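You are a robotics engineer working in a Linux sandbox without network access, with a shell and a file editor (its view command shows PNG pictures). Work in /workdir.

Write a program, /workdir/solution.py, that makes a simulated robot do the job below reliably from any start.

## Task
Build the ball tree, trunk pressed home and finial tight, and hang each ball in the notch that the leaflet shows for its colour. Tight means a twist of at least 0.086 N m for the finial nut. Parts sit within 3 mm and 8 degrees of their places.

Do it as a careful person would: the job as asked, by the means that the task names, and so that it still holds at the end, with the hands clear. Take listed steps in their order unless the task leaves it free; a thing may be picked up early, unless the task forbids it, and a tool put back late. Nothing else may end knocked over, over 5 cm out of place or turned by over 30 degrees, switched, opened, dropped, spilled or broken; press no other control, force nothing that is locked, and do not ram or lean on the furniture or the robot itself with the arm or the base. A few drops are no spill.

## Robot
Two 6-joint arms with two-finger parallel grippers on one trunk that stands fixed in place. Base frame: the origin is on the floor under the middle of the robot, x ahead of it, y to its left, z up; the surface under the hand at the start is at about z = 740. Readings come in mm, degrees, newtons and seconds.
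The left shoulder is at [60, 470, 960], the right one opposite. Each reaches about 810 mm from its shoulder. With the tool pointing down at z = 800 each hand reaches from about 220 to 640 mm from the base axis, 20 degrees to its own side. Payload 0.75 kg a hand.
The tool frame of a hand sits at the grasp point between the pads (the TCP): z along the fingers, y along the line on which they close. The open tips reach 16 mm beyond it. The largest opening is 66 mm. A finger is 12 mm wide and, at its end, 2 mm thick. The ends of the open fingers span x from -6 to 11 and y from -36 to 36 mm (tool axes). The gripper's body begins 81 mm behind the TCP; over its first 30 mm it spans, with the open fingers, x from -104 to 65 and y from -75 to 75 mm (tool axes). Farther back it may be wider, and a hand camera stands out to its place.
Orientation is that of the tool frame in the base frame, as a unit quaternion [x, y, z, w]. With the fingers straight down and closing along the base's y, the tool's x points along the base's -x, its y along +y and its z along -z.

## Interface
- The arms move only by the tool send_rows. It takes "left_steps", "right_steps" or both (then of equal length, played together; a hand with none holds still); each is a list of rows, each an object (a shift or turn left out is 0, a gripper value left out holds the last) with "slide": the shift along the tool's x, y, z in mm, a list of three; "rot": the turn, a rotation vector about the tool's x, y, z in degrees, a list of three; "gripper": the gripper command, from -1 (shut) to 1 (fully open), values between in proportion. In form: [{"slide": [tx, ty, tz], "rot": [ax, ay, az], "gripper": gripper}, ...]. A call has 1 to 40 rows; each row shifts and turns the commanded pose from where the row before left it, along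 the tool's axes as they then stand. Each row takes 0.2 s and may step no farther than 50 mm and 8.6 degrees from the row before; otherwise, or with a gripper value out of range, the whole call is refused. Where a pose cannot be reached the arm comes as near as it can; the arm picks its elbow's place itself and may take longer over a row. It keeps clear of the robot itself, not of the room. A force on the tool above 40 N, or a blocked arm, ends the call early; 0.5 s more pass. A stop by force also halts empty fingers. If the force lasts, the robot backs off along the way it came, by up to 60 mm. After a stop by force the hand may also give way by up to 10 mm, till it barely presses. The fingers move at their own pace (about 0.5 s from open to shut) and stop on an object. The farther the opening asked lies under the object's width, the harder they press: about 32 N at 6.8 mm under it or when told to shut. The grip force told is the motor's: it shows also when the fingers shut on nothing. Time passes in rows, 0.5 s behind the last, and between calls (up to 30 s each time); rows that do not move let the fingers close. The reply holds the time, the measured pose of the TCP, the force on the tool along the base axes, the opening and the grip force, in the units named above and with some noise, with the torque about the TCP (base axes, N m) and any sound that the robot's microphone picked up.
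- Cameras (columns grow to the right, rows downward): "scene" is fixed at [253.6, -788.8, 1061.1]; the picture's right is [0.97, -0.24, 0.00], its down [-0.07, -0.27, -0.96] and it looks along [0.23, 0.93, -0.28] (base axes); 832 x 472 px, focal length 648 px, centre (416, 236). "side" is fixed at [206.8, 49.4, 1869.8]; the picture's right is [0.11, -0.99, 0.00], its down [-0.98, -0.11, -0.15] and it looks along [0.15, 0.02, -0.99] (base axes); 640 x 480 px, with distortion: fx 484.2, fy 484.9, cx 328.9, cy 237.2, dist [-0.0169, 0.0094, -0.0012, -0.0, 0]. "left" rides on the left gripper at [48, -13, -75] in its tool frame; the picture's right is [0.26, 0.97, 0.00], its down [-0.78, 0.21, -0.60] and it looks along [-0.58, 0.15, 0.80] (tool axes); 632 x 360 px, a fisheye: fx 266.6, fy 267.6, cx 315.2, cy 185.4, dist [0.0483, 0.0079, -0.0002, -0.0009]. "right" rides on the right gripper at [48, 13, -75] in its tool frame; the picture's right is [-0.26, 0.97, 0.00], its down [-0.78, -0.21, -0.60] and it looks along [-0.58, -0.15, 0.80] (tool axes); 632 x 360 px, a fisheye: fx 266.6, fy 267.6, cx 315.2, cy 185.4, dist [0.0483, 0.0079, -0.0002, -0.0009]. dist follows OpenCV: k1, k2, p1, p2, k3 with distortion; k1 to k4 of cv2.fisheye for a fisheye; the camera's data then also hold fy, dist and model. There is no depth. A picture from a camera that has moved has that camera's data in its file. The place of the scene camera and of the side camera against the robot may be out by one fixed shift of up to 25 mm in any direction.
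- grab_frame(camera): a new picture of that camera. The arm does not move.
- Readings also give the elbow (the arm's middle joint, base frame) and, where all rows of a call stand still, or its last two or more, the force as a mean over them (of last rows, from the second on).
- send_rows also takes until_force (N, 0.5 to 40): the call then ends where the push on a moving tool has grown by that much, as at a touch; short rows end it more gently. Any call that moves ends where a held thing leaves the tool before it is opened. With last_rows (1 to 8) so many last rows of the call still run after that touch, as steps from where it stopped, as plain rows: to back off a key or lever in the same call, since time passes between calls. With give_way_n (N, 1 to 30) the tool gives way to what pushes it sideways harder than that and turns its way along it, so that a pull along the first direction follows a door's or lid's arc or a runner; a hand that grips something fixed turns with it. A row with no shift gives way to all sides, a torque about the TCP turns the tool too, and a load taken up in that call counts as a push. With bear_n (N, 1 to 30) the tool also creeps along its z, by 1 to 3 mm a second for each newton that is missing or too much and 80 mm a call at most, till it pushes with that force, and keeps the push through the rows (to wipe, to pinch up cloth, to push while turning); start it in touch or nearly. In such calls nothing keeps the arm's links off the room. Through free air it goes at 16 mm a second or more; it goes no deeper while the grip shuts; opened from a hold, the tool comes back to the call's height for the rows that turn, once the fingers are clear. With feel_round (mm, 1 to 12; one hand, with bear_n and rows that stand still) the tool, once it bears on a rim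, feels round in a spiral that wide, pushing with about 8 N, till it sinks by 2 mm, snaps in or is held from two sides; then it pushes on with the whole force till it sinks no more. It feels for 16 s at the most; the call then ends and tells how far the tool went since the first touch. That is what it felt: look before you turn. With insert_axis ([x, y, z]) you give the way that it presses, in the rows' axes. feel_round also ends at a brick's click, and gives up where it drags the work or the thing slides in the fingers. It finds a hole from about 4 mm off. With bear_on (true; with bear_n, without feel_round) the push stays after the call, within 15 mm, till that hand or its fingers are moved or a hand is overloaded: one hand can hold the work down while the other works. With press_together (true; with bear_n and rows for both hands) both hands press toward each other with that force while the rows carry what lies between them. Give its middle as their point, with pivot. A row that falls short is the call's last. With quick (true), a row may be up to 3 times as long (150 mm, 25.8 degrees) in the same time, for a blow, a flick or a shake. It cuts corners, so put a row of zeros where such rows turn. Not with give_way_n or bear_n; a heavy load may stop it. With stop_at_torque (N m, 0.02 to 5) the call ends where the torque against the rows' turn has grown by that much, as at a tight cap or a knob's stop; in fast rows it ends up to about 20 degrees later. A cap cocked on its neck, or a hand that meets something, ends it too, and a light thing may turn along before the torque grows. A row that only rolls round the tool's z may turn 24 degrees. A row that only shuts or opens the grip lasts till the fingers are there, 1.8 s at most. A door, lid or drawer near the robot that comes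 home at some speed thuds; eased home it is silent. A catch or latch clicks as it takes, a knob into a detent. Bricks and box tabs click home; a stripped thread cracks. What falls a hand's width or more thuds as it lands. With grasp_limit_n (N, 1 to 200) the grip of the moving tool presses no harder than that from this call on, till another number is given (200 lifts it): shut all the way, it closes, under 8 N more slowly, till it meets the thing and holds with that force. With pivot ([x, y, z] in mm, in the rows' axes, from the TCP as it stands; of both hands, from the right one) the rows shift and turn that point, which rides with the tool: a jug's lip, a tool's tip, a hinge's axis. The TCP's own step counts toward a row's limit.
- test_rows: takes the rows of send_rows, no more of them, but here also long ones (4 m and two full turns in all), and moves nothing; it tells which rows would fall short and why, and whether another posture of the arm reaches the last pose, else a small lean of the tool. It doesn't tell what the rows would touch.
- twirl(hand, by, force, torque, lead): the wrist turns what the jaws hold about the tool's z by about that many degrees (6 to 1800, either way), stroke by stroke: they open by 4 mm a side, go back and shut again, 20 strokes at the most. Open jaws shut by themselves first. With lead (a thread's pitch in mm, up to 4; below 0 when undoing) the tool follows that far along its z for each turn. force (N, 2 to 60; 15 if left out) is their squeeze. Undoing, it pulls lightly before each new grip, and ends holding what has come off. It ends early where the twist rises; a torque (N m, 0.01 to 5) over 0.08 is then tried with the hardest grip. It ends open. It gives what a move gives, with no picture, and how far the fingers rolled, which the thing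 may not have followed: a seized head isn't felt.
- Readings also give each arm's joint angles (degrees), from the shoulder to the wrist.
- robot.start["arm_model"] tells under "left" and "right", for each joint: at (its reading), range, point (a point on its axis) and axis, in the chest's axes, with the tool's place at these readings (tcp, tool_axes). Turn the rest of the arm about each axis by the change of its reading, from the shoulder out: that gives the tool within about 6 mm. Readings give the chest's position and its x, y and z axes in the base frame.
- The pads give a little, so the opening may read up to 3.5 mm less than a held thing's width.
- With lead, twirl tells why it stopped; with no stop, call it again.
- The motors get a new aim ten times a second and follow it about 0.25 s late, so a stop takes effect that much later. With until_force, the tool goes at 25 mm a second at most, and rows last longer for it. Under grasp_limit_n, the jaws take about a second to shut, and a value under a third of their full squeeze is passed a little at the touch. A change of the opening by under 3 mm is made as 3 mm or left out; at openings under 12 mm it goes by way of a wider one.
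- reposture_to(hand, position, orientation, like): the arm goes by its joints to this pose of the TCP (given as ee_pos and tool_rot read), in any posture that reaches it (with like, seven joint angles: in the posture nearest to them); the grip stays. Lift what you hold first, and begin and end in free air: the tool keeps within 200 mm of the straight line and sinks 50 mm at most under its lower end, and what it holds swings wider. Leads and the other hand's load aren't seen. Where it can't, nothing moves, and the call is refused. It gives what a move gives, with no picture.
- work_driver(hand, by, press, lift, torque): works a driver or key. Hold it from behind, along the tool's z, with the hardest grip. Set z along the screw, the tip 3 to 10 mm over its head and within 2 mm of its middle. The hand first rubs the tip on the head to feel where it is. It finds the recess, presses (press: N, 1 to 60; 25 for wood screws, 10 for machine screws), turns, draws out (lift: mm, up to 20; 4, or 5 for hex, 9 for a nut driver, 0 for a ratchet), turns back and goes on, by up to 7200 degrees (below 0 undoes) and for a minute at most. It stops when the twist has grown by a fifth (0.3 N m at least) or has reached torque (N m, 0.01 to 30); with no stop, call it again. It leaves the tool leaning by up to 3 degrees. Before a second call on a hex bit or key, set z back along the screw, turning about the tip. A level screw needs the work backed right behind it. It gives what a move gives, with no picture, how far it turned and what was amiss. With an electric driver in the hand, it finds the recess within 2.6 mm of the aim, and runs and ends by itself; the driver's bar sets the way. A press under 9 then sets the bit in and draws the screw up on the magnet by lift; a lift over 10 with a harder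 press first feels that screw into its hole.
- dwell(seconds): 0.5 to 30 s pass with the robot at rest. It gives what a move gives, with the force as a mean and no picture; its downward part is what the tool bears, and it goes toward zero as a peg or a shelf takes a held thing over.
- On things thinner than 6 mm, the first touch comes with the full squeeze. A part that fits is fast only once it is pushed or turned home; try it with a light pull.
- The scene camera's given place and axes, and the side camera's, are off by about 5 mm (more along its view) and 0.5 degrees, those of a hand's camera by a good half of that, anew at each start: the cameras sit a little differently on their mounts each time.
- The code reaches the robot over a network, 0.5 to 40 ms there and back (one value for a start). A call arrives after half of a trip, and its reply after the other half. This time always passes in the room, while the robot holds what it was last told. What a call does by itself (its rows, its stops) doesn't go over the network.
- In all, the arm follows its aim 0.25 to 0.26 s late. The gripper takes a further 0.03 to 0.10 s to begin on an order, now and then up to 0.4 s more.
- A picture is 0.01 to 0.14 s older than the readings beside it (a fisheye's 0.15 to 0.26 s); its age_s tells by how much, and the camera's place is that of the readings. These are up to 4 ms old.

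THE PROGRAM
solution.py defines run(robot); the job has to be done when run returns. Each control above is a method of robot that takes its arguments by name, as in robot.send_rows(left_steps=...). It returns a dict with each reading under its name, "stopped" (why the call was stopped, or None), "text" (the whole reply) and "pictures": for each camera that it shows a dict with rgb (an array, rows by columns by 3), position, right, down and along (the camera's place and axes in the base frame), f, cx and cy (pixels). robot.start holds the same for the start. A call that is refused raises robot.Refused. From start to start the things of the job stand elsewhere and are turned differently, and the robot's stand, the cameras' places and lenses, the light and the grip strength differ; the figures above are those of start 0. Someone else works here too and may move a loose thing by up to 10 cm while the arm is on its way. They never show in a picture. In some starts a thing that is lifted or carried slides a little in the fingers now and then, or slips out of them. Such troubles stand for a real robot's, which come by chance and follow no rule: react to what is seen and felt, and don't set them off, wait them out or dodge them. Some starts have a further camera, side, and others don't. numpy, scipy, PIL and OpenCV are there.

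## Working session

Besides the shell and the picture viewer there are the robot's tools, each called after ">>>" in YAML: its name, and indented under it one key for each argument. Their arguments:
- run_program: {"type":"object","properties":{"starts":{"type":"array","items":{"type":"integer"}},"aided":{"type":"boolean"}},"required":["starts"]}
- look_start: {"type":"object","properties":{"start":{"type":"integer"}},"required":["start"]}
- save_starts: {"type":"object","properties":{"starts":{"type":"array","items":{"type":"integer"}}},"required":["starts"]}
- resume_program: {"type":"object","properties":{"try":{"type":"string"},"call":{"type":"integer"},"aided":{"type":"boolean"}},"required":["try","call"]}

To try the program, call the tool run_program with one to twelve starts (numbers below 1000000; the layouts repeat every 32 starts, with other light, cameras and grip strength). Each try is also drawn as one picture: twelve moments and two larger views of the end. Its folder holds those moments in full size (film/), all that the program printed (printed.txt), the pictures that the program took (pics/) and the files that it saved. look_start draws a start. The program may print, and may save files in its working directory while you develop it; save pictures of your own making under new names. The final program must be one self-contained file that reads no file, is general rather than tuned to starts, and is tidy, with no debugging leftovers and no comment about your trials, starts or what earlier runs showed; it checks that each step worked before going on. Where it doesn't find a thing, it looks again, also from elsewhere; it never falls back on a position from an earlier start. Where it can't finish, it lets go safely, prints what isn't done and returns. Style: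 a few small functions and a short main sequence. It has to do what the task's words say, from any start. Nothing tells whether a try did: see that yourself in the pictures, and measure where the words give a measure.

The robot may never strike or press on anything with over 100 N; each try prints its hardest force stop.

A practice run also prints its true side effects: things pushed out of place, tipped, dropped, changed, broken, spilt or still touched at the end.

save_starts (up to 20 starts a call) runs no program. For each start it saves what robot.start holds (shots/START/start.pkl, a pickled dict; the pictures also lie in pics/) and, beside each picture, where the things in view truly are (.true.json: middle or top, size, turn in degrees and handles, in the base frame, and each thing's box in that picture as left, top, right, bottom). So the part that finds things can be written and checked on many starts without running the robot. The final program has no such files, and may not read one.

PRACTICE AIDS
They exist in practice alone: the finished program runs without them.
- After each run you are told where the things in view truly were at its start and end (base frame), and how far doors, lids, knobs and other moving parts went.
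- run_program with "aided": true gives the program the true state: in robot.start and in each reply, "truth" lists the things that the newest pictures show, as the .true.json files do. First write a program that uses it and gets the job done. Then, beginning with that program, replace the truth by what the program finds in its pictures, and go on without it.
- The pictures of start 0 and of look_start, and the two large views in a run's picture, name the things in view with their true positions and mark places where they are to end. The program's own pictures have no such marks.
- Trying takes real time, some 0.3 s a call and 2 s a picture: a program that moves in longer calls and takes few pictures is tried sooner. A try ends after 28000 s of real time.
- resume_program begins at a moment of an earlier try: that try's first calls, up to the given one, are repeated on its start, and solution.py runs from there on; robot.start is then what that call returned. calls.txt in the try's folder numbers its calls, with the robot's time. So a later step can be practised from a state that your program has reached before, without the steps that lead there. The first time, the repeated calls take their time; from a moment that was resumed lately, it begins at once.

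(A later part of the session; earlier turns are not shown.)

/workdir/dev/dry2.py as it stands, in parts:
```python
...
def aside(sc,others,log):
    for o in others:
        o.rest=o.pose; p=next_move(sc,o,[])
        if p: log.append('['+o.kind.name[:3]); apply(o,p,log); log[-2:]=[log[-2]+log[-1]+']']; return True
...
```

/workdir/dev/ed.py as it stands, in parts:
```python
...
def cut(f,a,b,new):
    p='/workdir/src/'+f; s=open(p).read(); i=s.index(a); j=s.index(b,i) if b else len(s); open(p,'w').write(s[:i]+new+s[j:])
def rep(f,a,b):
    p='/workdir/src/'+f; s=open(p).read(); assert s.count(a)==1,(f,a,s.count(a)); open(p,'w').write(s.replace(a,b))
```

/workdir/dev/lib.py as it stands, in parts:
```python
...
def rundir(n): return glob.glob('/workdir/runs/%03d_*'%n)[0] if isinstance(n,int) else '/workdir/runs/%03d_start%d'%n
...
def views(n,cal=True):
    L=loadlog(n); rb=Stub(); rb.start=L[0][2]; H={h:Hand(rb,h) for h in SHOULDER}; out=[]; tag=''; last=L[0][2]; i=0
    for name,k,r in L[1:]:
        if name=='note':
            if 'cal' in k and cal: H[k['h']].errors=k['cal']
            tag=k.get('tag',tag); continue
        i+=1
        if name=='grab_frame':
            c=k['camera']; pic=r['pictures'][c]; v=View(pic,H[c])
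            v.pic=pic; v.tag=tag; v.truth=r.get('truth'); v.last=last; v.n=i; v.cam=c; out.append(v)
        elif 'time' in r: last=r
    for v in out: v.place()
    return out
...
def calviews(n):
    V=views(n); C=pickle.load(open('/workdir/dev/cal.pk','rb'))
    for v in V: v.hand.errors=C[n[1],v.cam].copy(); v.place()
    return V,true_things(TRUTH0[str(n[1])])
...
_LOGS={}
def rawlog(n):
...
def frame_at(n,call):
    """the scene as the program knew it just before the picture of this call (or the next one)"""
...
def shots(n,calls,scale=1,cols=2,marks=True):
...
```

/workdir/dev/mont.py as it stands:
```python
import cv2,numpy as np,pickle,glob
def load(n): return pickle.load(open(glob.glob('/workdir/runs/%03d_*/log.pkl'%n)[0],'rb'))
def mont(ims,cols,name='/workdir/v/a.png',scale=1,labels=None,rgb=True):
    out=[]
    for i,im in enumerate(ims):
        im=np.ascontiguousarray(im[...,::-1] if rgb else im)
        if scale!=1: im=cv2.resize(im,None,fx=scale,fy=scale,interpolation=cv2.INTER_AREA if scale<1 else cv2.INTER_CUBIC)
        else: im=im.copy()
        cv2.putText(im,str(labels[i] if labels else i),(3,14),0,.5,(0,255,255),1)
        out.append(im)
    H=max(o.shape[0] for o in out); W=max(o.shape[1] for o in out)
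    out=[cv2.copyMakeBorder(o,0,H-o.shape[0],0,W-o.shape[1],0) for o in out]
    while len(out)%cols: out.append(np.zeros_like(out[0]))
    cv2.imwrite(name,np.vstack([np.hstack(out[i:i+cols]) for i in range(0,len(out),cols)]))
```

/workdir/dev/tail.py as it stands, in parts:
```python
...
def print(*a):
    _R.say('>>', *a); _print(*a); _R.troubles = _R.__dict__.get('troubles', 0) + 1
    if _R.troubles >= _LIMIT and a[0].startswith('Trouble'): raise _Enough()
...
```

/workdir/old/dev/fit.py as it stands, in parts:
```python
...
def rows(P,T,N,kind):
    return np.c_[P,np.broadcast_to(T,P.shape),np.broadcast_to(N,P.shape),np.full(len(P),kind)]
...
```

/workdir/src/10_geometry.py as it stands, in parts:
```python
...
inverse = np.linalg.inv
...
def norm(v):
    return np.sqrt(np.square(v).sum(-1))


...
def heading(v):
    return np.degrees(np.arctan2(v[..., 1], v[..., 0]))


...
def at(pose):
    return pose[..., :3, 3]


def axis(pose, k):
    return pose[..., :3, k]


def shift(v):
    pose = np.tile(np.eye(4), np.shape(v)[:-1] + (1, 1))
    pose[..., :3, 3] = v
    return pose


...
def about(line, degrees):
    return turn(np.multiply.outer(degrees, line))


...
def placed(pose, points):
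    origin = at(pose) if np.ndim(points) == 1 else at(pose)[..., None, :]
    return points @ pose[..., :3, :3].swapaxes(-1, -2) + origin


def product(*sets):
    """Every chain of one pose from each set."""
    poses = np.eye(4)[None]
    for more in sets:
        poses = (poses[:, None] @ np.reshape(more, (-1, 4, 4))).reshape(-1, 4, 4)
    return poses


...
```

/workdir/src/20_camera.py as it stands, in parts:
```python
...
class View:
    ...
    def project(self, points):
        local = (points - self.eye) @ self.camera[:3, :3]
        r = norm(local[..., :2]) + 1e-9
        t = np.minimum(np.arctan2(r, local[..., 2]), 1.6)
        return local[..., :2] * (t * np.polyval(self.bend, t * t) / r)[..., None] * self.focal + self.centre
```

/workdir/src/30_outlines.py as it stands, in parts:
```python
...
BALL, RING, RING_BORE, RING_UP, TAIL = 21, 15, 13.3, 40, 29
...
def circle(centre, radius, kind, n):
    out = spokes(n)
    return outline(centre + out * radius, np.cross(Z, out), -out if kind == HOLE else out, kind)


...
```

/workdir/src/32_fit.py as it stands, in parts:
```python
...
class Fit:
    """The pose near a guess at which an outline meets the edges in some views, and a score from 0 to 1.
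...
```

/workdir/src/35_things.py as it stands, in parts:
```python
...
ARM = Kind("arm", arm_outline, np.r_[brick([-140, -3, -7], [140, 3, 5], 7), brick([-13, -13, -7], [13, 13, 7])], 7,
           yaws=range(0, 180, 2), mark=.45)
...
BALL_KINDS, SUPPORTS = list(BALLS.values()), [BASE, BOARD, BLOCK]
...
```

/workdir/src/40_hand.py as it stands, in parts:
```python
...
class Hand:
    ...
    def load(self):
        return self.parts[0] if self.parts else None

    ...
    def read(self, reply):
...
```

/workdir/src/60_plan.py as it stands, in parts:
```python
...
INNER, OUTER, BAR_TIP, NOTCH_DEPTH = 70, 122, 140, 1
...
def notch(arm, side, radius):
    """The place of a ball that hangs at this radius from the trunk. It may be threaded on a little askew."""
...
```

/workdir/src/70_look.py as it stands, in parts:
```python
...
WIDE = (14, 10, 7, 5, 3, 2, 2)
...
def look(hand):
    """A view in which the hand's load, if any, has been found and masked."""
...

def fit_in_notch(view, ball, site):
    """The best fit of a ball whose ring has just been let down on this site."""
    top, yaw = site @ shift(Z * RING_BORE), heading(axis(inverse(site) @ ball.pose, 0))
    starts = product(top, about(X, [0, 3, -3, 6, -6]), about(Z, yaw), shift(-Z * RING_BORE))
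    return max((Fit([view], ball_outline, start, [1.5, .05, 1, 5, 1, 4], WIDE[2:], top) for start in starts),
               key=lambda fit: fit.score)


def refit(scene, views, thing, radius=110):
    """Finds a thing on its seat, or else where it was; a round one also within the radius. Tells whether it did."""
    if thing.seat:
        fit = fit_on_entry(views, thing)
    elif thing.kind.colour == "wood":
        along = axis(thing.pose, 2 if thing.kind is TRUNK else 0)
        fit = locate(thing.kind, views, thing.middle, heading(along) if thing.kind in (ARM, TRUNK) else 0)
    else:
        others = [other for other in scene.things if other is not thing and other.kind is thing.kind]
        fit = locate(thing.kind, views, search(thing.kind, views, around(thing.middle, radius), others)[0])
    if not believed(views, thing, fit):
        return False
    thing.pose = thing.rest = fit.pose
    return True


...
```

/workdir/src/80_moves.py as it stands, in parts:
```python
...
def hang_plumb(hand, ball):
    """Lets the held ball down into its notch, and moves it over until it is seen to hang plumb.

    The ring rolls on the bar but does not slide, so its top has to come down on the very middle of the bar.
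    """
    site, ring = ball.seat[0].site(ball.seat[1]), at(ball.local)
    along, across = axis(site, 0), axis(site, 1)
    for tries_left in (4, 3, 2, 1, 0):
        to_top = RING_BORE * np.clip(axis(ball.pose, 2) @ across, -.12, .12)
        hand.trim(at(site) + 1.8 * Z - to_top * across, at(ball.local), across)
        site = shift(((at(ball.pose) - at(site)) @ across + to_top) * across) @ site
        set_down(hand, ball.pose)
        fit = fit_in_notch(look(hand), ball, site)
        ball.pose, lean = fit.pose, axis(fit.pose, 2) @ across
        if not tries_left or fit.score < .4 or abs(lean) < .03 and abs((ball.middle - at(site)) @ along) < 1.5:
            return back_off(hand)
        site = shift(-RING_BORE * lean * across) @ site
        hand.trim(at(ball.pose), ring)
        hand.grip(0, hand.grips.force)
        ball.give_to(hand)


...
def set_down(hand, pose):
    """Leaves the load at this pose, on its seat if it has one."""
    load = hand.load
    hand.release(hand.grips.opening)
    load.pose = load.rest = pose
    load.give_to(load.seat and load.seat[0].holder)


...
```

```bash
cd /workdir; cat > dev/series.py <<'E'
import sys; sys.path.insert(0,'/workdir/dev')
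from lib import *
import lib
for s in eval(sys.argv[2]):
    L=rawlog((int(sys.argv[1]),s)); lib._LOGS.clear(); S={}; n=0; t=0
    for name,k,r in L[1:]:
        if name=='note': n=k.get('offset',n); continue
        n+=1; t=r.get('time',t)
        if name!='grab_frame': continue
        for u in r.get('truth') or []:
            if u['name'].endswith(' ball') and min(abs(u['centre'][2]-833),abs(u['centre'][2]-879))<1.5:
                key=next((q for q in S if q[0]==u['name'] and norm(np.subtract(q[1:],u['centre']))<12),(u['name'],*u['centre']))
                S.setdefault(key,[]).append((n,u['tilt']))
    print('start',s)
    for q,v in S.items():
        if len(v)>2: print('  ',q[0][:3],v[0][0],''.join('%x'%min(15,t) for _,t in v))
E
python3 dev/series.py 42 "[32,41,55,62,45]"
```

```text
start 32
   red 1128 22222222222222222222222222222222222222222222222222111111111111111111111111111111111111111111111222222222222222222211111111111111111111111
   red 1254 551111111111111111111111111111111111111111111111111111111111111111111111111111111111111111111111111111111111111111111111
   blu 1402 00000000000000000000000000000000000000000000000000000000000111111111111111111111111111111111111111111
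   blu 1470 111100000000000000000000000000000000000000000000000000000000000000000000000000000000000
   cre 1652 3555555555555555555555555555555555555555555555555555555555555555
   cre 1787 5151111111111111111111111111111111111111111
   yel 1928 22222222222222221111111
   yel 2051 1111111
start 41
   red 1051 3333222222222222222222222222222222222222222222222222222222222222222222222222222222222222222222222222222
   red 1295 322222222222222222222222222222222222222222222222222221111111111111111111111
   blu 1377 0000000000000000000000000000000000000000000000000000000000000000
   blu 1450 7c2222222222222222222222222222222222222222222222222222
   cre 1525 0000000000000000000000000000000000000000000
   cre 1593 000000000000000000000000000000000
   yel 1650 14666666666666666666666
   yel 1789 422222
start 55
   red 1111 24000000000000000000000000000000000000000000000000000000000000000000000000000000000000000000000000000000000000000000000000
   red 1236 544444444444444444444444444444444444444444444444444444444444444444444444444443333333333333333333333333333
   blu 1362 11111111111111111111111111111111111111111111111111111111111111111111111111111111111111111
   blu 1522 200000000000000000000000000000000000000000000000000000000000000000000
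   cre 1595 5111111111111111111111111111111111111111111111111111111111
   cre 1721 2111111111111111111111111111111111111111
   yel 1796 5777700000000000000000000
   yel 1973 00000
start 62
   red 970 42222222222222222222222222222222222222222222222222222222222222222222222222222222222222222222222222222222222222222
   red 1087 2222222222222222222222222222222222222222222222222222222222222222222222222222222222222222222222222
   blu 1160 333333333333333332222222222222222222222222222222222222222222222222222222222222222222222
   blu 1287 0000000000000000000000000000000000000000000000000000000000000000000000
   cre 1348 333333333333333333333333333333333333333333333333333333333333
   cre 1458 111111111111111111111111111111111111111111111
   yel 1773 3111111111111111
   yel 1852 11111
start 45
   red 1087 231111111111111111111111111111110000000000000000000000000000000000000000000000000000000000000000000000000000
   red 1229 11111111111111111111111111111111111111111111111111111111111111111111111111111111111111111
   blu 1302 3561111111111111111111111111111111111111111111111111111111111111111111111111111
   blu 1455 22222222222222222222222222222222222222222222222222222222222
   cre 1524 2222222222222222222222222222222222222222222222222
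   cre 1654 1111111111000000000011111111111
   yel 1708 111111111111111111111
   yel 1771 00000000000
```

```bash
cd /workdir; cat > dev/notchpic.py <<'E'
import sys; sys.path.insert(0,'/workdir/dev')
from lib import *
import lib
def notch_frame(n,c):
    sc,v=frame_at(n,c)
    ball=min([t for t in sc.things if t.kind in BALL_KINDS],key=lambda t:norm(at(t.pose)-at(v.tool)))
    sites=[notch(a,s,r).site(0) for a in sc.things if a.kind is ARM for s in (0,180) for r in (INNER,OUTER)]
    site=min(sites,key=lambda s:norm(at(s)-at(ball.pose))); across=axis(site,1)
    site=shift(((at(ball.pose)-at(site))@across+RING_BORE*np.clip(axis(ball.pose,2)@across,-.12,.12))*across)@site
    return sc,v,ball,site
def crop(v,pose,rows,good,S=4):
    im=cv2.resize(v.pic['rgb'],None,fx=S,fy=S,interpolation=cv2.INTER_CUBIC)
    uv=v.project(placed(pose,rows[:,:3]))
    for u,g in zip(uv,good): cv2.circle(im,tuple(np.round((u+.5)*S-.5).astype(int).tolist()),2,(0,255,0) if g>.5 else (255,0,255),-1)
    m=(uv.mean(0)*S).astype(int); im=np.pad(im,((300,300),(300,300),(0,0))); return im[m[1]:m[1]+600,m[0]+20:m[0]+580]
if __name__=='__main__':
    ims=[]
    for s,c in eval(sys.argv[2]):
        sc,v,ball,site=notch_frame((int(sys.argv[1]),s),c); f=fit_in_notch(v,ball,site); ims.append(crop(v,f.pose,f.rows,f.good))
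        u=min([u for u in v.truth if u['name']==ball.kind.name],key=lambda u:norm(u['centre']-ball.middle))
        a=min([u for u in v.truth if 'notched' in u['name']],key=lambda a:abs(a['centre'][2]-38-u['centre'][2]))
        print(s,v.n,'%.2f roll%+.1f'%(f.score,np.degrees(axis(f.pose,2)@axis(site,1))),placed(about(Z,-a['yaw']),np.array(u['centre'])-a['centre']),u['tilt'],u['yaw']-a['yaw'],'eye',placed(inverse(site),v.eye))
    mont(ims,3)
E
python3 dev/notchpic.py 42 "[(32,1652),(32,1661),(32,1787),(41,1666),(41,1680),(55,1250)]"
```

```text
32 1652 0.53 roll+1.4 [122.1  -0.  -38. ] 3 -181.0 eye [-57.6   1.7  70.7]
32 1661 0.49 roll-1.1 [121.5  -0.8 -38. ] 5 -181.0 eye [-55.9   3.4  71.8]
32 1787 0.45 roll-2.0 [-121.    -1.9  -38. ] 5 -180.0 eye [-44.9 -16.8  69.2]
41 1666 0.54 roll-3.5 [121.    2.8 -38. ] 4 180.0 eye [-54.2 -16.   68.4]
41 1680 0.47 roll-0.6 [120.9  -0.4 -38. ] 6 181.0 eye [-53.3 -15.6  71.8]
55 1250 0.61 roll-2.9 [-68.6  -0.8 -38. ] 4 -179.0 eye [ 28.3 -91.8 118. ]
```

View /workdir/v/a.png

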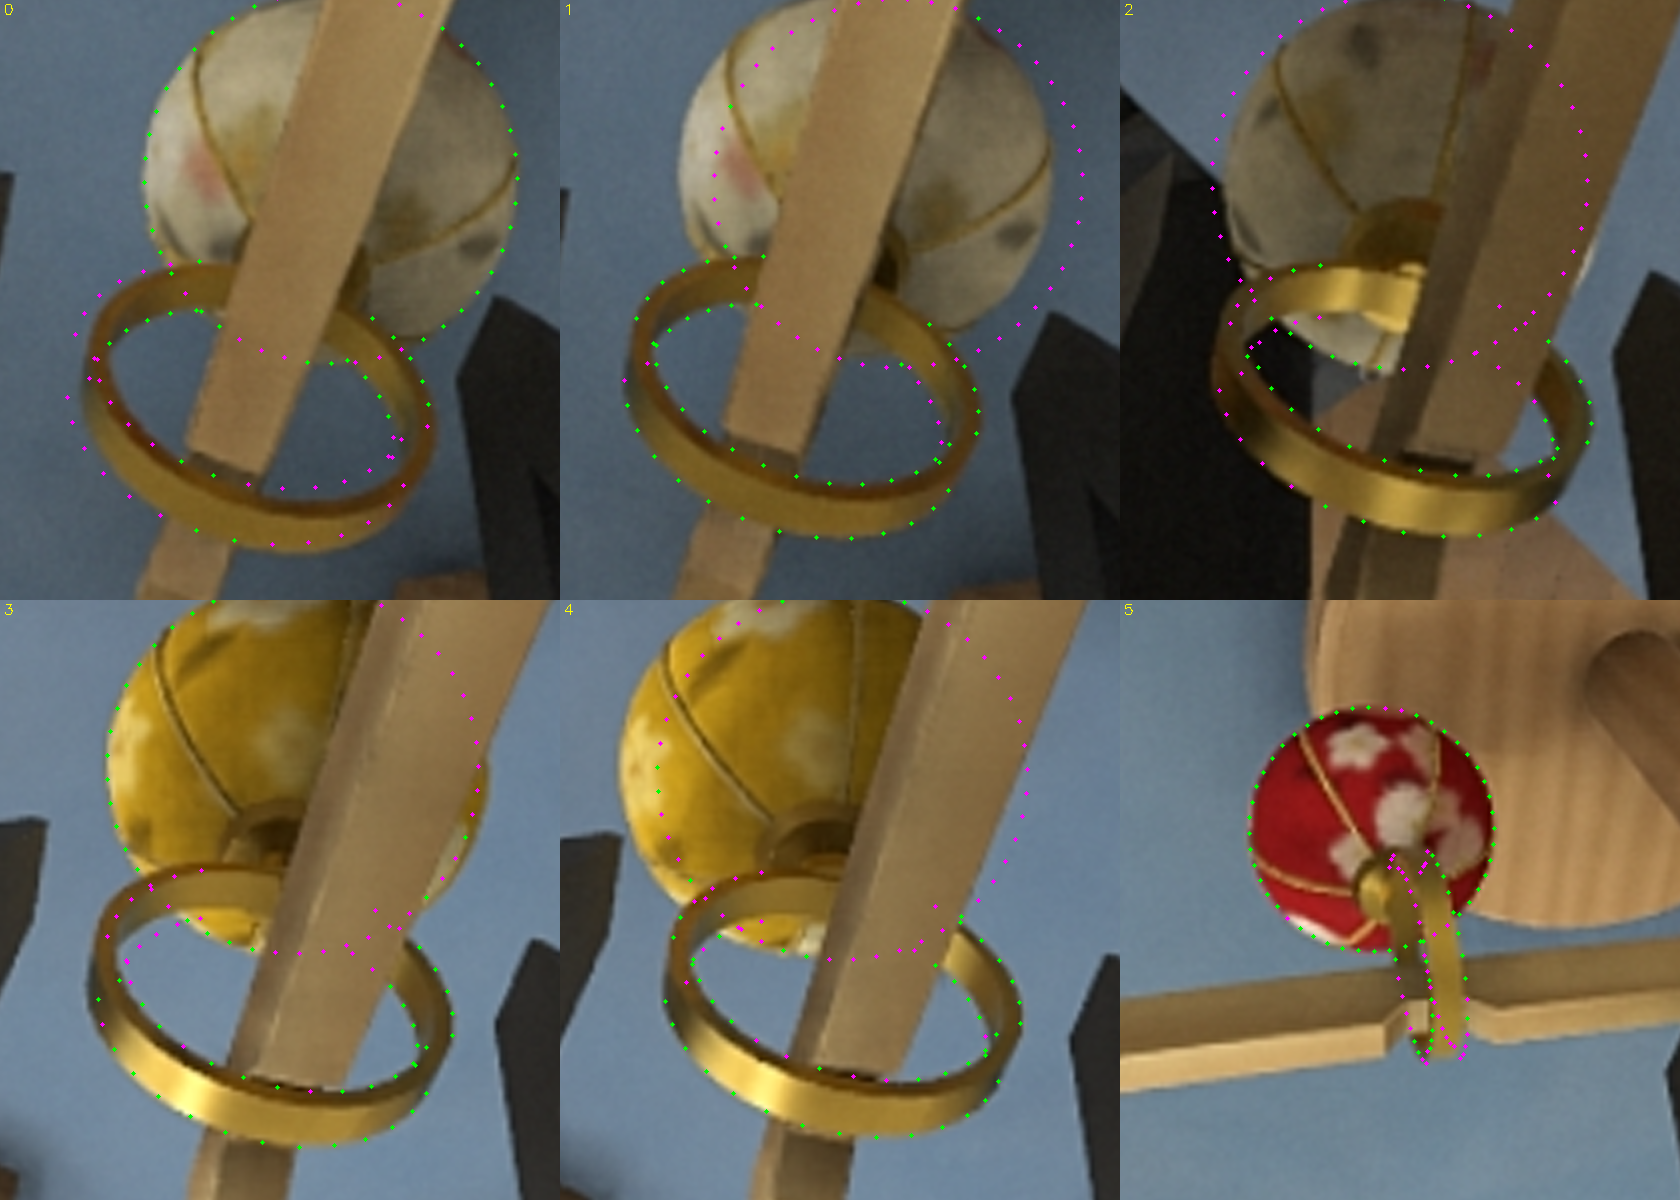

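```bash
cd /workdir; cat > dev/notcheval.py <<'E'
from notchpic import *
import re
D=[]
for run,starts in ((42,(62,37,45,55,32,35,36,41)),(40,(60,))):
  for s in starts:
    calls=[int(l[1:].split()[0]) for l in open(rundir((run,s))+'/out.txt') if ' notch 0' in l or 'TRIAL' in l]
    for c in calls:
        sc,v,ball,site=notch_frame((run,s),c)
        u=min([u for u in v.truth if u['name']==ball.kind.name],key=lambda u:norm(u['centre']-ball.middle))
        top, yaw = site @ shift(Z * RING_BORE), heading(axis(inverse(site) @ ball.pose, 0))
        R={}
        for nm,offs,sp in (('pin',[0],.05),('free',[0,1.5,-1.5],1),('grid',[0,.7,-.7,1.4,-1.4,2.1,-2.1],.05)):
            R[nm]=[]
            for o in offs:
                for st in product(top,shift(Y*o), about(X, [0,3,-3,6,-6]), about(Z, yaw), shift(-Z * RING_BORE)):
                    f=Fit([v], ball_outline, st, [1.5,sp,1,5,1,4], WIDE[2:], top@shift(Y*o)); rel=inverse(site)@f.pose
                    R[nm].append((f.score,np.degrees(axis(rel,2)[1]),placed(rel,Z*RING_BORE)[1],f.good.sum()))
        D.append((run,s,c,u['tilt'],R))
    lib._LOGS.clear()
pickle.dump(D,open('/tmp/notch.pk','wb'))
E
cd dev; time python3 notcheval.py; python3 - <<'E'
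import pickle,numpy as np
D=pickle.load(open('/tmp/notch.pk','rb'))
def ev(name,f):
    e=np.array([(abs(f(R)[1]),t) for *_,t,R in D]); d=e[:,0]-e[:,1]
    print('%-14s bias%+.2f rms%.2f  accepted %d, of them t>=3: %d, t>=4: %d; rejected t<=1: %d'%(name,d.mean(),d.std(),(e[:,0]<1.72).sum(),((e[:,0]<1.72)&(e[:,1]>=3)).sum(),((e[:,0]<1.72)&(e[:,1]>=4)).sum(),((e[:,0]>=1.72)&(e[:,1]<=1)).sum()))
ev('pin',lambda R:max(R['pin'])); ev('free',lambda R:max(R['free'])); ev('free0',lambda R:max(R['free'][:5]))
for m in (0,.02,.04,.07):
    ev('grid%.2f'%m,lambda R:max(R['grid'],key=lambda x:x[0]-m*abs(x[2]))); ev('mix%.2f'%m,lambda R:max(R['free']+R['pin'],key=lambda x:x[0]-m*abs(x[2])))
print(len(D))
print(' '.join('%+.1f/%+.1f:%d'%(*max(R['free']+R['pin'],key=lambda x:x[0]-.04*abs(x[2]))[1:3],t) for *_,t,R in D))
E
```

```text
pin            bias-0.75 rms1.23  accepted 74, of them t>=3: 9, t>=4: 4; rejected t<=1: 1
free           bias-0.21 rms0.92  accepted 58, of them t>=3: 2, t>=4: 1; rejected t<=1: 3
free0          bias-0.33 rms0.96  accepted 59, of them t>=3: 2, t>=4: 1; rejected t<=1: 2
grid0.00       bias-0.11 rms0.99  accepted 53, of them t>=3: 2, t>=4: 0; rejected t<=1: 6
mix0.00        bias-0.23 rms0.90  accepted 57, of them t>=3: 2, t>=4: 0; rejected t<=1: 3
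grid0.02       bias-0.29 rms0.97  accepted 59, of them t>=3: 2, t>=4: 0; rejected t<=1: 4
mix0.02        bias-0.34 rms0.93  accepted 62, of them t>=3: 3, t>=4: 0; rejected t<=1: 2
grid0.04       bias-0.37 rms0.99  accepted 62, of them t>=3: 2, t>=4: 0; rejected t<=1: 2
mix0.04        bias-0.40 rms0.96  accepted 64, of them t>=3: 3, t>=4: 1; rejected t<=1: 1
grid0.07       bias-0.48 rms1.03  accepted 67, of them t>=3: 5, t>=4: 1; rejected t<=1: 2
mix0.07        bias-0.46 rms1.01  accepted 64, of them t>=3: 3, t>=4: 1; rejected t<=1: 1
112
+3.3/+0.9:4 +1.0/-0.2:2 +1.7/+0.0:2 +2.2/+0.5:3 +0.8/-0.0:0 -1.7/-0.0:3 -0.3/-0.3:1 -3.0/-0.0:3 -0.5/+0.3:1 -0.1/+0.3:1 +0.2/-0.0:1 -1.4/+0.0:1 +0.1/+0.0:1 +2.1/+0.0:2 +2.3/+0.8:2 +0.9/+0.2:1 +3.1/-0.0:5 +2.1/-0.0:5 +0.3/-0.0:2 +0.4/+0.3:1 -0.4/+0.1:0 -1.6/+0.0:2 -1.9/+0.2:3 +1.3/+0.0:1 +1.2/-0.1:1 -2.5/+0.0:3 +4.1/-0.0:5 -3.1/-0.1:6 -0.1/+0.0:1 -1.9/-0.4:2 +2.8/-0.1:2 -1.5/-0.8:2 -0.3/-0.0:1 -0.8/+0.0:1 -0.3/-0.1:0 -1.8/+0.0:2 -3.4/-0.7:4 +1.1/+0.0:0 -3.1/+0.0:5 -1.4/-0.2:4 +0.2/+0.0:1 +1.9/-0.0:2 -0.0/+0.2:0 -4.0/-0.0:5 +0.8/-0.0:1 +1.9/-0.2:2 +1.4/+0.2:1 -2.8/-0.0:5 +7.2/+2.6:7 +0.9/-0.1:0 -0.3/-0.2:0 +2.0/+0.4:2 -4.2/-0.0:5 +4.9/+1.9:5 +0.9/+0.3:1 +0.5/+0.1:0 +0.7/+0.5:1 -0.1/+0.0:0 +2.8/+1.4:3 +4.6/+1.5:5 -4.8/-1.4:5 +1.7/-0.0:1 +4.6/+1.3:5 -0.8/-0.0:1 -2.5/-0.5:2 +1.6/+0.4:2 +0.5/+0.4:1 -0.1/-0.3:0 +2.2/+0.0:3 +0.1/+0.1:1 +1.6/-0.0:2 +4.3/+0.6:4 +3.3/+0.8:3 +1.7/+1.5:2 +3.6/+0.1:4 +1.1/+0.0:2 -1.2/-0.3:1 +0.1/-0.4:0 -0.3/+0.0:1 -0.0/-0.0:0 -3.0/-0.5:3 +4.9/+1.8:5 +2.8/+1.1:3 -0.2/-0.1:1 +0.5/+0.2:0 -1.6/-0.0:3 +1.5/+0.0:2 -3.0/-0.3:3 +1.5/+0.0:2 -0.0/-0.8:0 -6.5/-0.8:7 -5.3/+0.0:12 -0.3/+0.0:0 -0.3/+0.4:0 -2.2/-0.4:1 -5.3/-1.4:4 +5.1/+1.0:6 -2.5/+0.1:4 -1.4/-0.4:2 +0.4/-0.0:1 -0.6/-0.3:0 +1.6/-0.0:2 -1.2/-0.5:2 +4.0/-0.0:4 +1.0/+0.8:2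 +5.3/+0.0:5 -5.2/+0.9:5 -2.1/-0.0:2 +1.6/+1.1:2 -1.5/-0.1:2 -0.3/-0.0:1 +1.6/+0.1:1
real	1m18.077s
user	1m16.465s
sys	0m0.808s
```

```bash
cd /workdir; python3 - <<'E'
import sys; sys.path.insert(0,'dev')
from ed import *
cut('70_look.py','def fit_in_notch','def refit(scene, views','''def fit_in_notch(view, ball, site):
    """The best fit of a ball whose ring has just been let down on this site, or a little aside."""
    top, yaw = site @ shift(Z * RING_BORE), heading(axis(inverse(site) @ ball.pose, 0))
    starts = product(top, shift(np.outer(np.linspace(-2.1, 2.1, 7), Y)), about(X, [0, 3, -3, 6, -6]), about(Z, yaw))
    fits = [Fit([view], ball_outline, start @ shift(-Z * RING_BORE), [1.5, .05, 1, 5, 1, 4], WIDE[2:], top)
            for start in starts]
    return fits[np.argmax([fit.score for fit in fits] - .03 * norm(at(starts) - at(top)))]


''')
rep('80_moves.py','''        site = shift(-RING_BORE * lean * across) @ site
''','''        site = shift((at(ball.pose) - at(site)) @ across * across) @ site
''')
rep('80_moves.py','''        site = shift(((at(ball.pose) - at(site)) @ across + to_top) * across) @ site
        set_down(hand, ball.pose)
        fit = fit_in_notch(look(hand), ball, site)
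''','''        aside = (at(ball.pose) - at(site)) @ across + to_top
        set_down(hand, ball.pose)
        fit = fit_in_notch(look(hand), ball, shift(aside * across) @ site)
''')
from lib import *
L=[l for l in rawlog((42,35)) if l[0]!='note']
for n in (1357,1358,1359,1376,1377,1378,1379,1641,1642,1643): print(n,L[n][0],{k:v for k,v in L[n][1].items() if 'steps' not in k},L[n][2].get('right_grip_width'),L[n][2].get('right_grasp_force'),L[n][2].get('heard'))
for c in (1350,1369,1634):
    sc,v=frame_at((42,35),c); h=sc.hands[1]; b=min([t for t in sc.things if t.kind in BALL_KINDS],key=lambda t:norm(at(t.pose)-at(v.tool)))
    h.read(L[c+7][2]); rel=inverse(b.pose)@h.pose; print(c,at(rel),'close',axis(rel,1)*10,'z',axis(rel,2)*10,h.errors)
shots((42,35),[1343,1350,1366,1369,1634,1650],1.4,2)
E
```

```text
1357 send_rows {} 66.0 0.0 None
1358 send_rows {'grasp_limit_n': 16} 0.0 2.1 None
1359 send_rows {'grasp_limit_n': 200} 43.9 0.0 None
1376 send_rows {} 65.9 0.1 None
1377 send_rows {'grasp_limit_n': 20} 47.4 19.1 None
1378 send_rows {'grasp_limit_n': 200} 48.1 3.5 None
1379 send_rows {} 47.1 0.0 None
1641 send_rows {} 66.0 0.0 None
1642 send_rows {'grasp_limit_n': 16} 0.0 6.4 None
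1643 send_rows {'grasp_limit_n': 200} 43.8 0.1 None
1350 [-0.5 -2.7  3.8] close [-0.1 -8.6 -5.1] z [-5.8  4.2 -7. ] [ 1.8  1.2 -0.3 -0.4 -2.5 -0.1 -1.  -0.1  6.1  2.   0.7 -4.5 -0.   0.1 -0. ]
1369 [  4.    5.1 -40.3] close [ 4.4 -2.7  8.6] z [-8.8 -2.9  3.7] [ 1.8  1.2 -0.3 -0.4 -2.5 -0.1 -1.  -0.1  6.1  2.   0.7 -4.5 -0.   0.1 -0. ]
1634 [ 0.3 -2.2  4.8] close [-0.6 -8.7 -4.9] z [-5.9  4.3 -6.9] [ 1.8  1.2 -0.3 -0.4 -2.5 -0.1 -1.  -0.1  6.1  2.   0.7 -4.5 -0.   0.1 -0. ]
```

View /workdir/v/a.png

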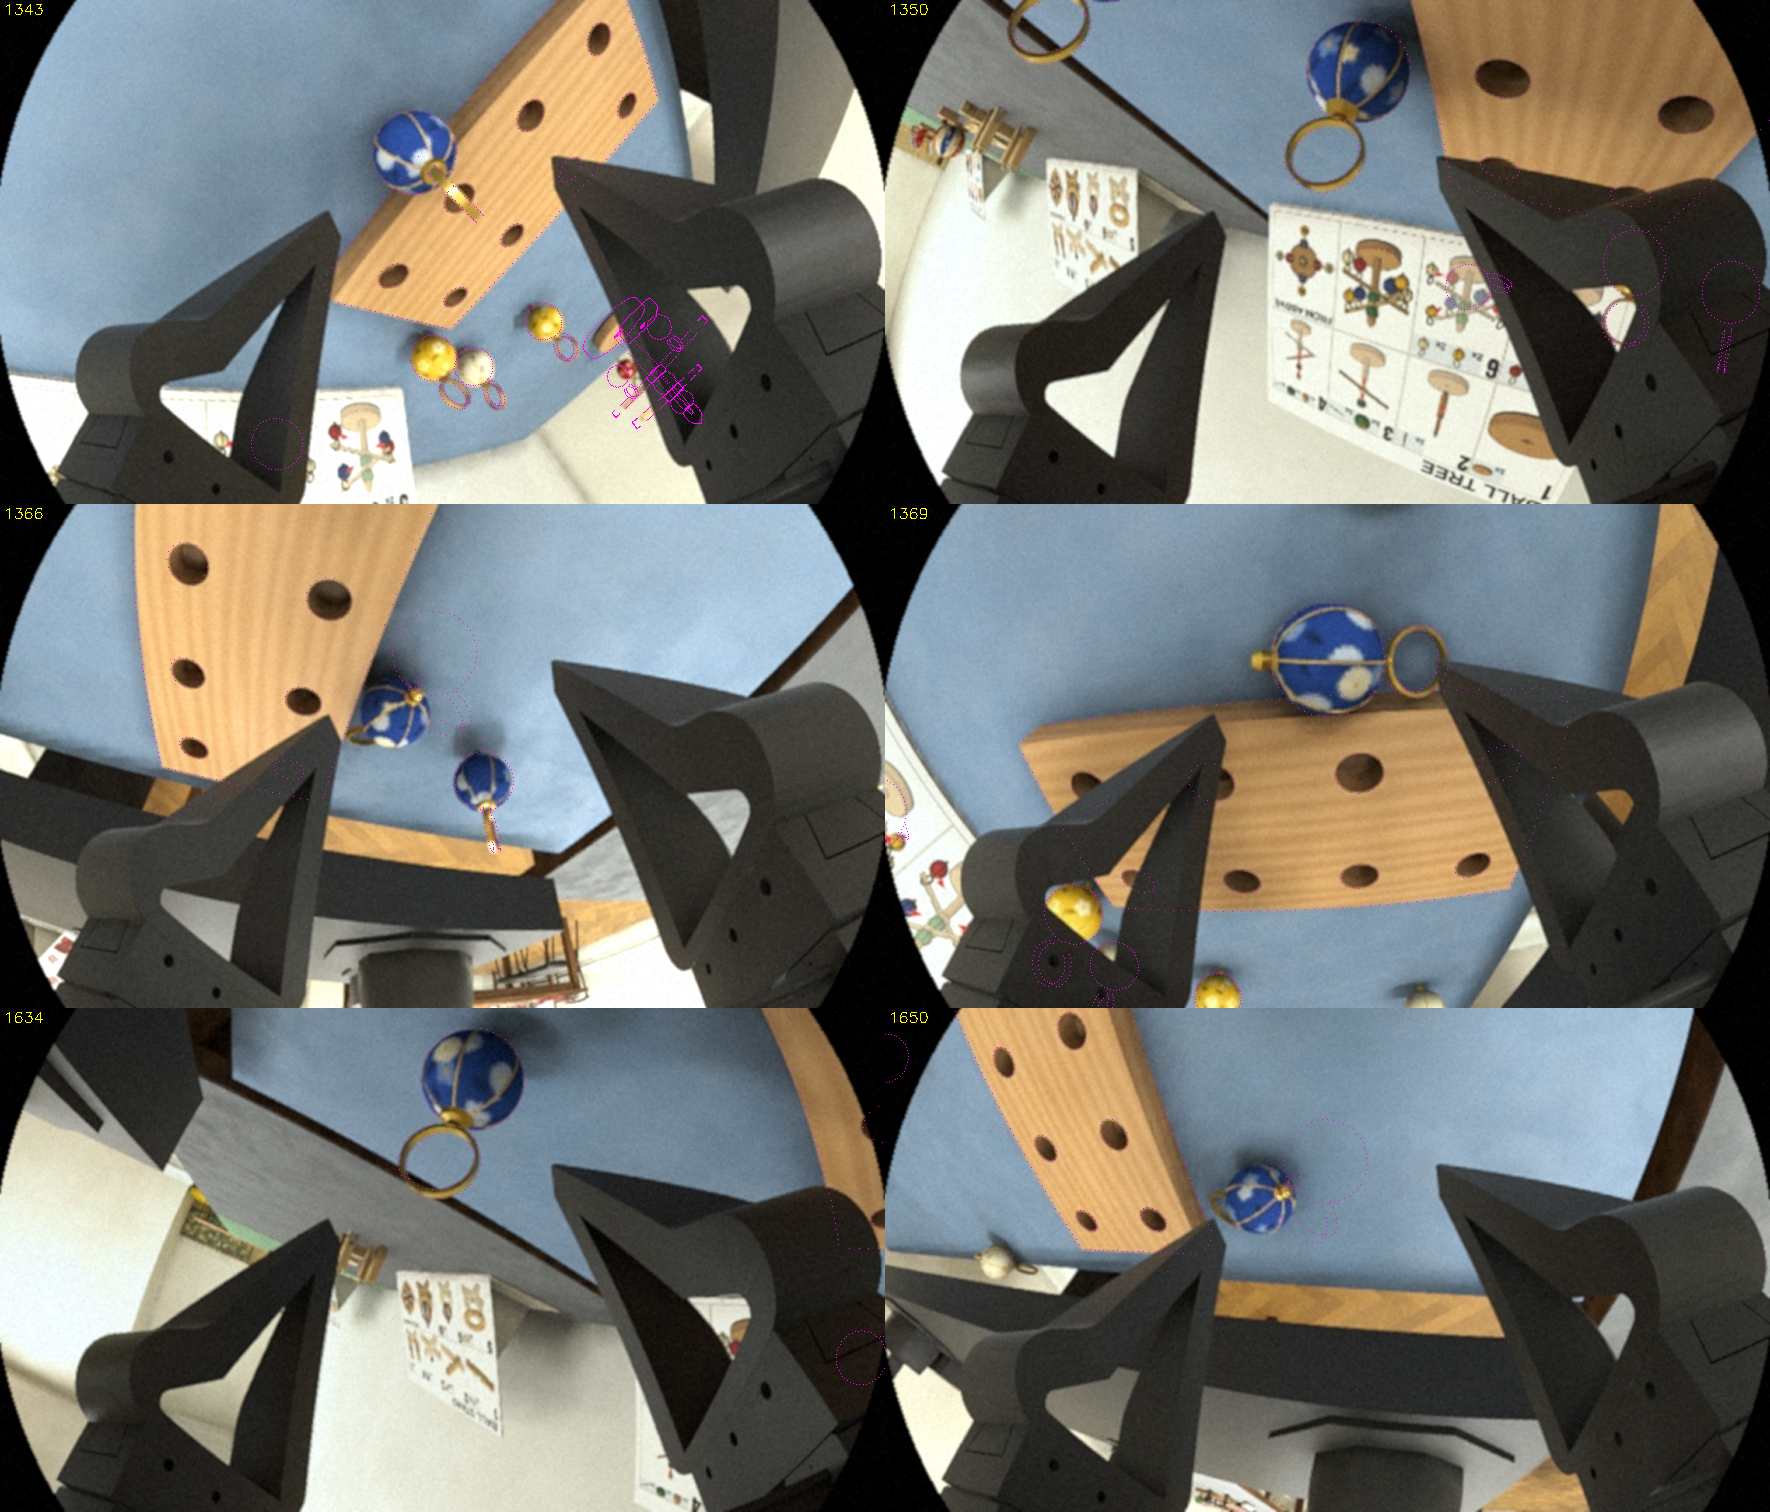

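```bash
cd /workdir; cat > dev/gripstat.py <<'E'
import sys; sys.path.insert(0,'/workdir/dev')
import glob,pickle,numpy as np,collections
from scipy.spatial.transform import Rotation
out=[]
for d in sorted(sum((glob.glob('/workdir/runs/%03d_start*'%r) for r in eval(sys.argv[1])),[])):
    n=0; st=None
    with open(d+'/log.pk','rb') as f:
        while True:
            try: name,k,r=pickle.load(f)
            except Exception: break
            if name=='note': st=k.get('state',st); continue
            n+=name!='start'
            if name=='send_rows' and k.get('grasp_limit_n') in (16,20):
                h='left' if 'left_steps' in k else 'right'; R=Rotation.from_quat(r[h+'_tool_rot']).as_matrix(); p=np.array(r[h+'_ee_pos'])
                B=[(loc,ho) for kn,ho,loc,_ in st['things'] if 'ball' in kn and ho is None]
                if not B: continue
                loc=min(B,key=lambda b:np.linalg.norm(b[0][:3,3]-p))[0]
                if np.linalg.norm(loc[:3,3]-p)>70: continue
                out.append((d[-11:],n-1,k['grasp_limit_n'],h,abs(np.degrees(np.arcsin(R[2,1]))),np.degrees(np.arccos(-R[2,2])),np.degrees(np.arccos(loc[2,2])),loc[2,3],abs(np.degrees(np.arcsin(R[:,1]@loc[:3,2]))),r[h+'_grip_width']))
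pickle.dump(out,open('/tmp/grips.pk','wb'))
E
python3 dev/gripstat.py "[34,35,36,37,38,39,42]"; python3 - <<'E'
import pickle,collections
O=pickle.load(open('/tmp/grips.pk','rb')); C=collections.defaultdict(lambda:[0,0,[]])
for d,n,f,h,slope,lean,tilt,z,lat,w in O:
    ok=abs(w-(29.5 if f==16 else 42)+1)<=4.5
    key=('ring' if f==16 else 'sphere','stand' if tilt<30 else 'lie',int((slope+7.5)//15*15) if f==16 else int((lat+10)//20*20))
    C[key][0]+=1; C[key][1]+=not ok
    if not ok: C[key][2].append('%s@%d %s lean%d w%.0f'%(d,n,h[0],lean,w))
for k in sorted(C): print(k,*C[k])
E
```

```text
('ring', 'lie', 0) 4 1 ['037_start24@119 r lean41 w0']
('ring', 'lie', 30) 2 0 []
('ring', 'lie', 45) 2 0 []
('ring', 'stand', 0) 304 0 []
('ring', 'stand', 15) 120 1 ['037_start24@100 r lean43 w24']
('ring', 'stand', 30) 40 3 ['038_start40@1103 l lean43 w0', '042_start35@1357 r lean46 w0', '042_start35@1641 r lean48 w0']
('sphere', 'lie', 0) 39 0 []
('sphere', 'lie', 20) 26 0 []
('sphere', 'lie', 40) 15 0 []
('sphere', 'lie', 60) 6 1 ['042_start35@1376 r lean5 w47']
('sphere', 'stand', 0) 1 0 []
```

```bash
cd /workdir; sed -n 146,300p src/60_plan.py; grep -n "\.cost\b" src/*.py
```

```text
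def plan_move(scene, thing, places):
    """The cheapest plan that takes a thing to the places, with its present grip if it is held; or None."""
    plans = []
    for hand, grips in itertools.product(scene.hands, places.handles):
        if thing.holder is hand and hand.grips is grips:
            plans.append(best_put(scene, thing, hand, grips, inverse(thing.local)[None], np.zeros(1), places))
        elif thing.holder not in scene.hands:
            room = scene.room(aim=thing)
            costs = grip_costs(hand, thing.pose, grips, room, way_out(thing))
            keep = np.isfinite(costs)
            plans.append(best_put(scene, thing, hand, grips, grips.poses[keep], costs[keep], places))
    return min(filter(None, plans), key=lambda plan: plan.cost, default=None)


# ---------------------------------------------------------------- the places

INNER, OUTER, BAR_TIP, NOTCH_DEPTH = 70, 122, 140, 1


def socket(holder):
    return Places(holder, np.eye(4), about(Z, range(0, 360, 90)), np.outer([55, TENON + 7, TENON - 8, 3], Z),
                  HANDLES[TRUNK], lead=-Z * TENON, leeway=3)


def on_trunk(base, height, half, turns, grips):
    """The place for a part that is threaded on the trunk. It is let go as low as the stud allows."""
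    lows = np.array([STUD_TOP + 20, STUD_TOP + 5, SHANK_TOP - 10, max(STUD_TOP - 82, height - half + 1)])
    entry = np.outer(lows + half - height, Z)
    return Places(base, shift(Z * height), turns, entry, [grips], lead=-Z * half, leeway=3)


def on_stud(base):
    return Places(base, shift(Z * NUT_LOOSE), about(Z, ALL_ROUND), np.outer([28, 11, -1], Z), [NUT_TOP_GRIPS],
                  lead=-Z * 14, leeway=3)


def notch(arm, side, radius):
    """The place of a ball that hangs at this radius from the trunk. It may be threaded on a little askew."""
    yaws, pitches, rolls = np.array(list(itertools.product((-5, 0, 5), range(-21, 22, 7), range(-30, 31, 10)))).T
    turns = product(about(Z, yaws) @ about(Y, pitches) @ about(X, rolls), about(Z, [0, 180]))
    entry = [[BAR_TIP + 22 - radius, 0, 11.5], [BAR_TIP - 5 - radius, 0, 11.5], [0, 0, 11.5], [0, 0, 2.5]]
    return Places(arm, about(Z, side) @ shift([radius, 0, NOTCH_DEPTH - RING_BORE]), turns, entry, [RING_GRIPS],
                  np.repeat(3 * abs(yaws) + .7 * abs(pitches) + 1.3 * abs(rolls), 2), paces=(6, 6, 2.5))


def free_spots(scene, thing, radius, step=30):
    """Points on the table with a free circle of this radius round them."""
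    inland = cv2.distanceTransform(np.pad(scene.top.astype(np.uint8), 1), cv2.DIST_L2, 3)[1:-1, 1:-1] * CELL
    every = slice(None, None, int(step / CELL))
    spots = GRID[every, every][inland[every, every] > radius + 20]
    others = np.concatenate([other.points for other in scene.things if other not in thing.family])
    return spots[cKDTree(others * FLAT).query(spots * FLAT)[0] > radius]


def remoteness(hand, points):
    reach = hand.range(points)
    return .1 * abs(reach - 400) + .4 * np.maximum(reach - 540, 0) + .5 * np.maximum(290 - points[..., 0], 0)


def tilts(angles):
    turns = [about(Z, np.arange(0, 360, 15)) if not tilt else
             product(about(Z, np.arange(0, 360, 15)), turn(spokes(8) * tilt)) for tilt in angles]
    return np.concatenate(turns)


def on_table(thing, spots, level, turns, costs):
    """Places at these spots, but not where the thing is, and less gladly where it has been."""
    here, *before = (norm((spots - place) * FLAT) < 40 for place in [at(thing.rest)] + thing.stops)
    costs = costs + np.where(here, np.inf, 60 * sum(before))[:, None]
    return Places(None, shift(spots + Z * level), turns @ shift(-thing.kind.middle), np.outer([35, 8, -.5], Z),
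                  HANDLES[thing.kind], costs, thing.kind.middle)


def in_holes(scene, ball, holder, holes, bore, angles):
    """The places of a ball that stands in one of the holes of the board or the block."""
    sites, turns = shift(holes + Z * np.sqrt(BALL ** 2 - bore ** 2)), tilts(angles)
    where = placed(holder.pose, holes)
    taken = np.min([norm((where - other.middle) * FLAT) for other in scene.things if other is not holder], 0) < 35
    costs = np.where(taken, np.inf, remoteness(scene.hands[0], where))[:, None] + angle(axis(turns, 2), Z)
    return Places(holder, sites, turns @ shift(-ball.kind.middle), np.outer([40, 14, 1], Z), HANDLES[ball.kind], costs,
                  ball.kind.middle, keeps=False)


def upright_stopovers(scene, thing):
    """Places where the thing stands upright and the left hand can take it well."""
    if thing.kind is TRUNK:
        return [socket(scene.block)]
    ball, left = thing.kind in BALL_KINDS, scene.hands[0]
    spots = free_spots(scene, thing, 45 if thing.kind is not ARM else 25)
    spots = spots[(left.range(spots) < 640) & (norm((spots - scene.base.middle) * FLAT) > (230 if ball else 0))]
    turns = tilts([0, 8, 16] if thing.kind is NUT else [0])
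    costs = remoteness(left, spots)[:, None] + angle(axis(turns, 2), Z) + 25 * ball
    found = [on_table(thing, spots, TAIL if ball else thing.kind.level, turns, costs)]
    if ball:
        found += [in_holes(scene, thing, scene.board, BOARD_HOLES, 10.8, [0, 7, 14]),
                  in_holes(scene, thing, scene.block, np.zeros((1, 3)), 7.2, [0, 5])]
    return found


def lying_stopovers(scene, thing):
    """Places where the thing lies as it does now, but so that a hand can come from the end that is to be on top."""
    if angle(axis(thing.rest, 2), Z) < 45:
        return []
    spots = free_spots(scene, thing, 62 if thing.kind is not TRUNK else 110, 45)
    turns = about(Z, np.arange(0, 360, 15)) @ put_at(thing.rest, 0 * Z)
    ways = product(shift(spots + Z * 20), downward(heading(-axis(turns, 2)), (38, 50)),
                   shift(np.outer([0, APPROACH / 2, APPROACH], -Z))).reshape(len(spots), len(turns), 6, 4, 4)
    costs = np.full(ways.shape[:2], 200.0)
    for hand, extra in zip(scene.hands, (0, 15)):
        good = hand.slack(ways).min(-1) > 7
        good[good] = hand.clearance(ways[good], OPEN, scene.room([thing], floor=0), limit=12).min(-1) > 10
        costs[good] = np.minimum(costs[good], extra + remoteness(hand, at(ways[good][:, 0])))
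    return [on_table(thing, spots, placed(thing.rest, thing.kind.middle)[2] - TABLE, turns, costs)]


def station_costs(scene, spots, yaws):
    """How hard it is for the left hand to work round the tree at these spots, with its lower arm at these yaws."""
    left = scene.hands[0]
    space = np.minimum(spots[:, 0] - Room.PLATFORM[0] + 30, cKDTree(scene.walls * FLAT).query(spots * FLAT)[0])
    reach, far = left.range(spots), 200 if scene.bare else 3000
    costs = (np.interp(reach, [0, 280, 360, 420, 490, 620, 900], [2000, 40, 0, 0, 35, far, 9000])
             + np.interp(space, [0, 195, 250], [2000, 55, 0]))[:, None]
    best = left.bearing(spots) + np.interp(reach, [450, 550], [60, 45])
    costs = costs + 1.5 * abs((yaws - best[:, None] + 90) % 180 - 90)
    for thing in scene.loose(*PARTS):
        distances = norm((thing.middle - spots) * FLAT)[:, None]
        costs += 5 * np.maximum(thing.berth - distances, 0)
        if thing.kind not in BALL_KINDS:
            gripper = thing.middle + X * max(Room.PLATFORM[0] + 105 - thing.middle[0], 0)
            offsets = np.sort(abs(placed(about(Z, -yaws), gripper - spots)[..., :2])).swapaxes(0, 1)
            costs += 4 * np.maximum(105 - norm((offsets - [0, BAR_TIP]).clip(0)), 0)
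        elif not scene.bare:
            costs += .5 * np.maximum(235 - distances, 0)
    return costs


def stations(scene):
    """The places for the tree. While it is bare, the table is crowded and it had best stay about where it is."""
    here, yaws = scene.base.middle * FLAT + Z * TABLE, np.arange(0, 360, 5)
    spots = np.r_[[here], free_spots(scene, scene.base, 84, 15)]
    costs = station_costs(scene, spots, yaws) + (.6 if scene.bare else .03) * norm(spots - here)[:, None]
    return Places(None, shift(spots + Z * BASE_HIGH), about(Z, yaws), np.outer([20, 9, -2], Z),
                  [CARRYING_GRIPS[len(scene.base.parts)]], np.where(costs < costs.min() + 80, costs, np.inf))


def cheapest_plan(scene, thing, choices):
    return min(filter(None, (plan_move(scene, thing, places) for places in choices)), key=lambda plan: plan.cost,
               default=None)


def next_move(scene, thing, goals):
    """A plan that takes a thing to one of the goals, or else to where it can be taken up better; or None."""
    return (cheapest_plan(scene, thing, goals) or cheapest_plan(scene, thing, upright_stopovers(scene, thing))
            or cheapest_plan(scene, thing, lying_stopovers(scene, thing)))
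src/60_plan.py:20:        self.force, self.cost, self.bend = force, cost, bend
src/60_plan.py:111:    costs[alive] = np.where(gaps > 0, effort(hand, paths, grips).max(1) + grips.cost + 6 - gaps, np.inf)
src/60_plan.py:157:    return min(filter(None, plans), key=lambda plan: plan.cost, default=None)
src/60_plan.py:292:    return min(filter(None, (plan_move(scene, thing, places) for places in choices)), key=lambda plan: plan.cost,
```

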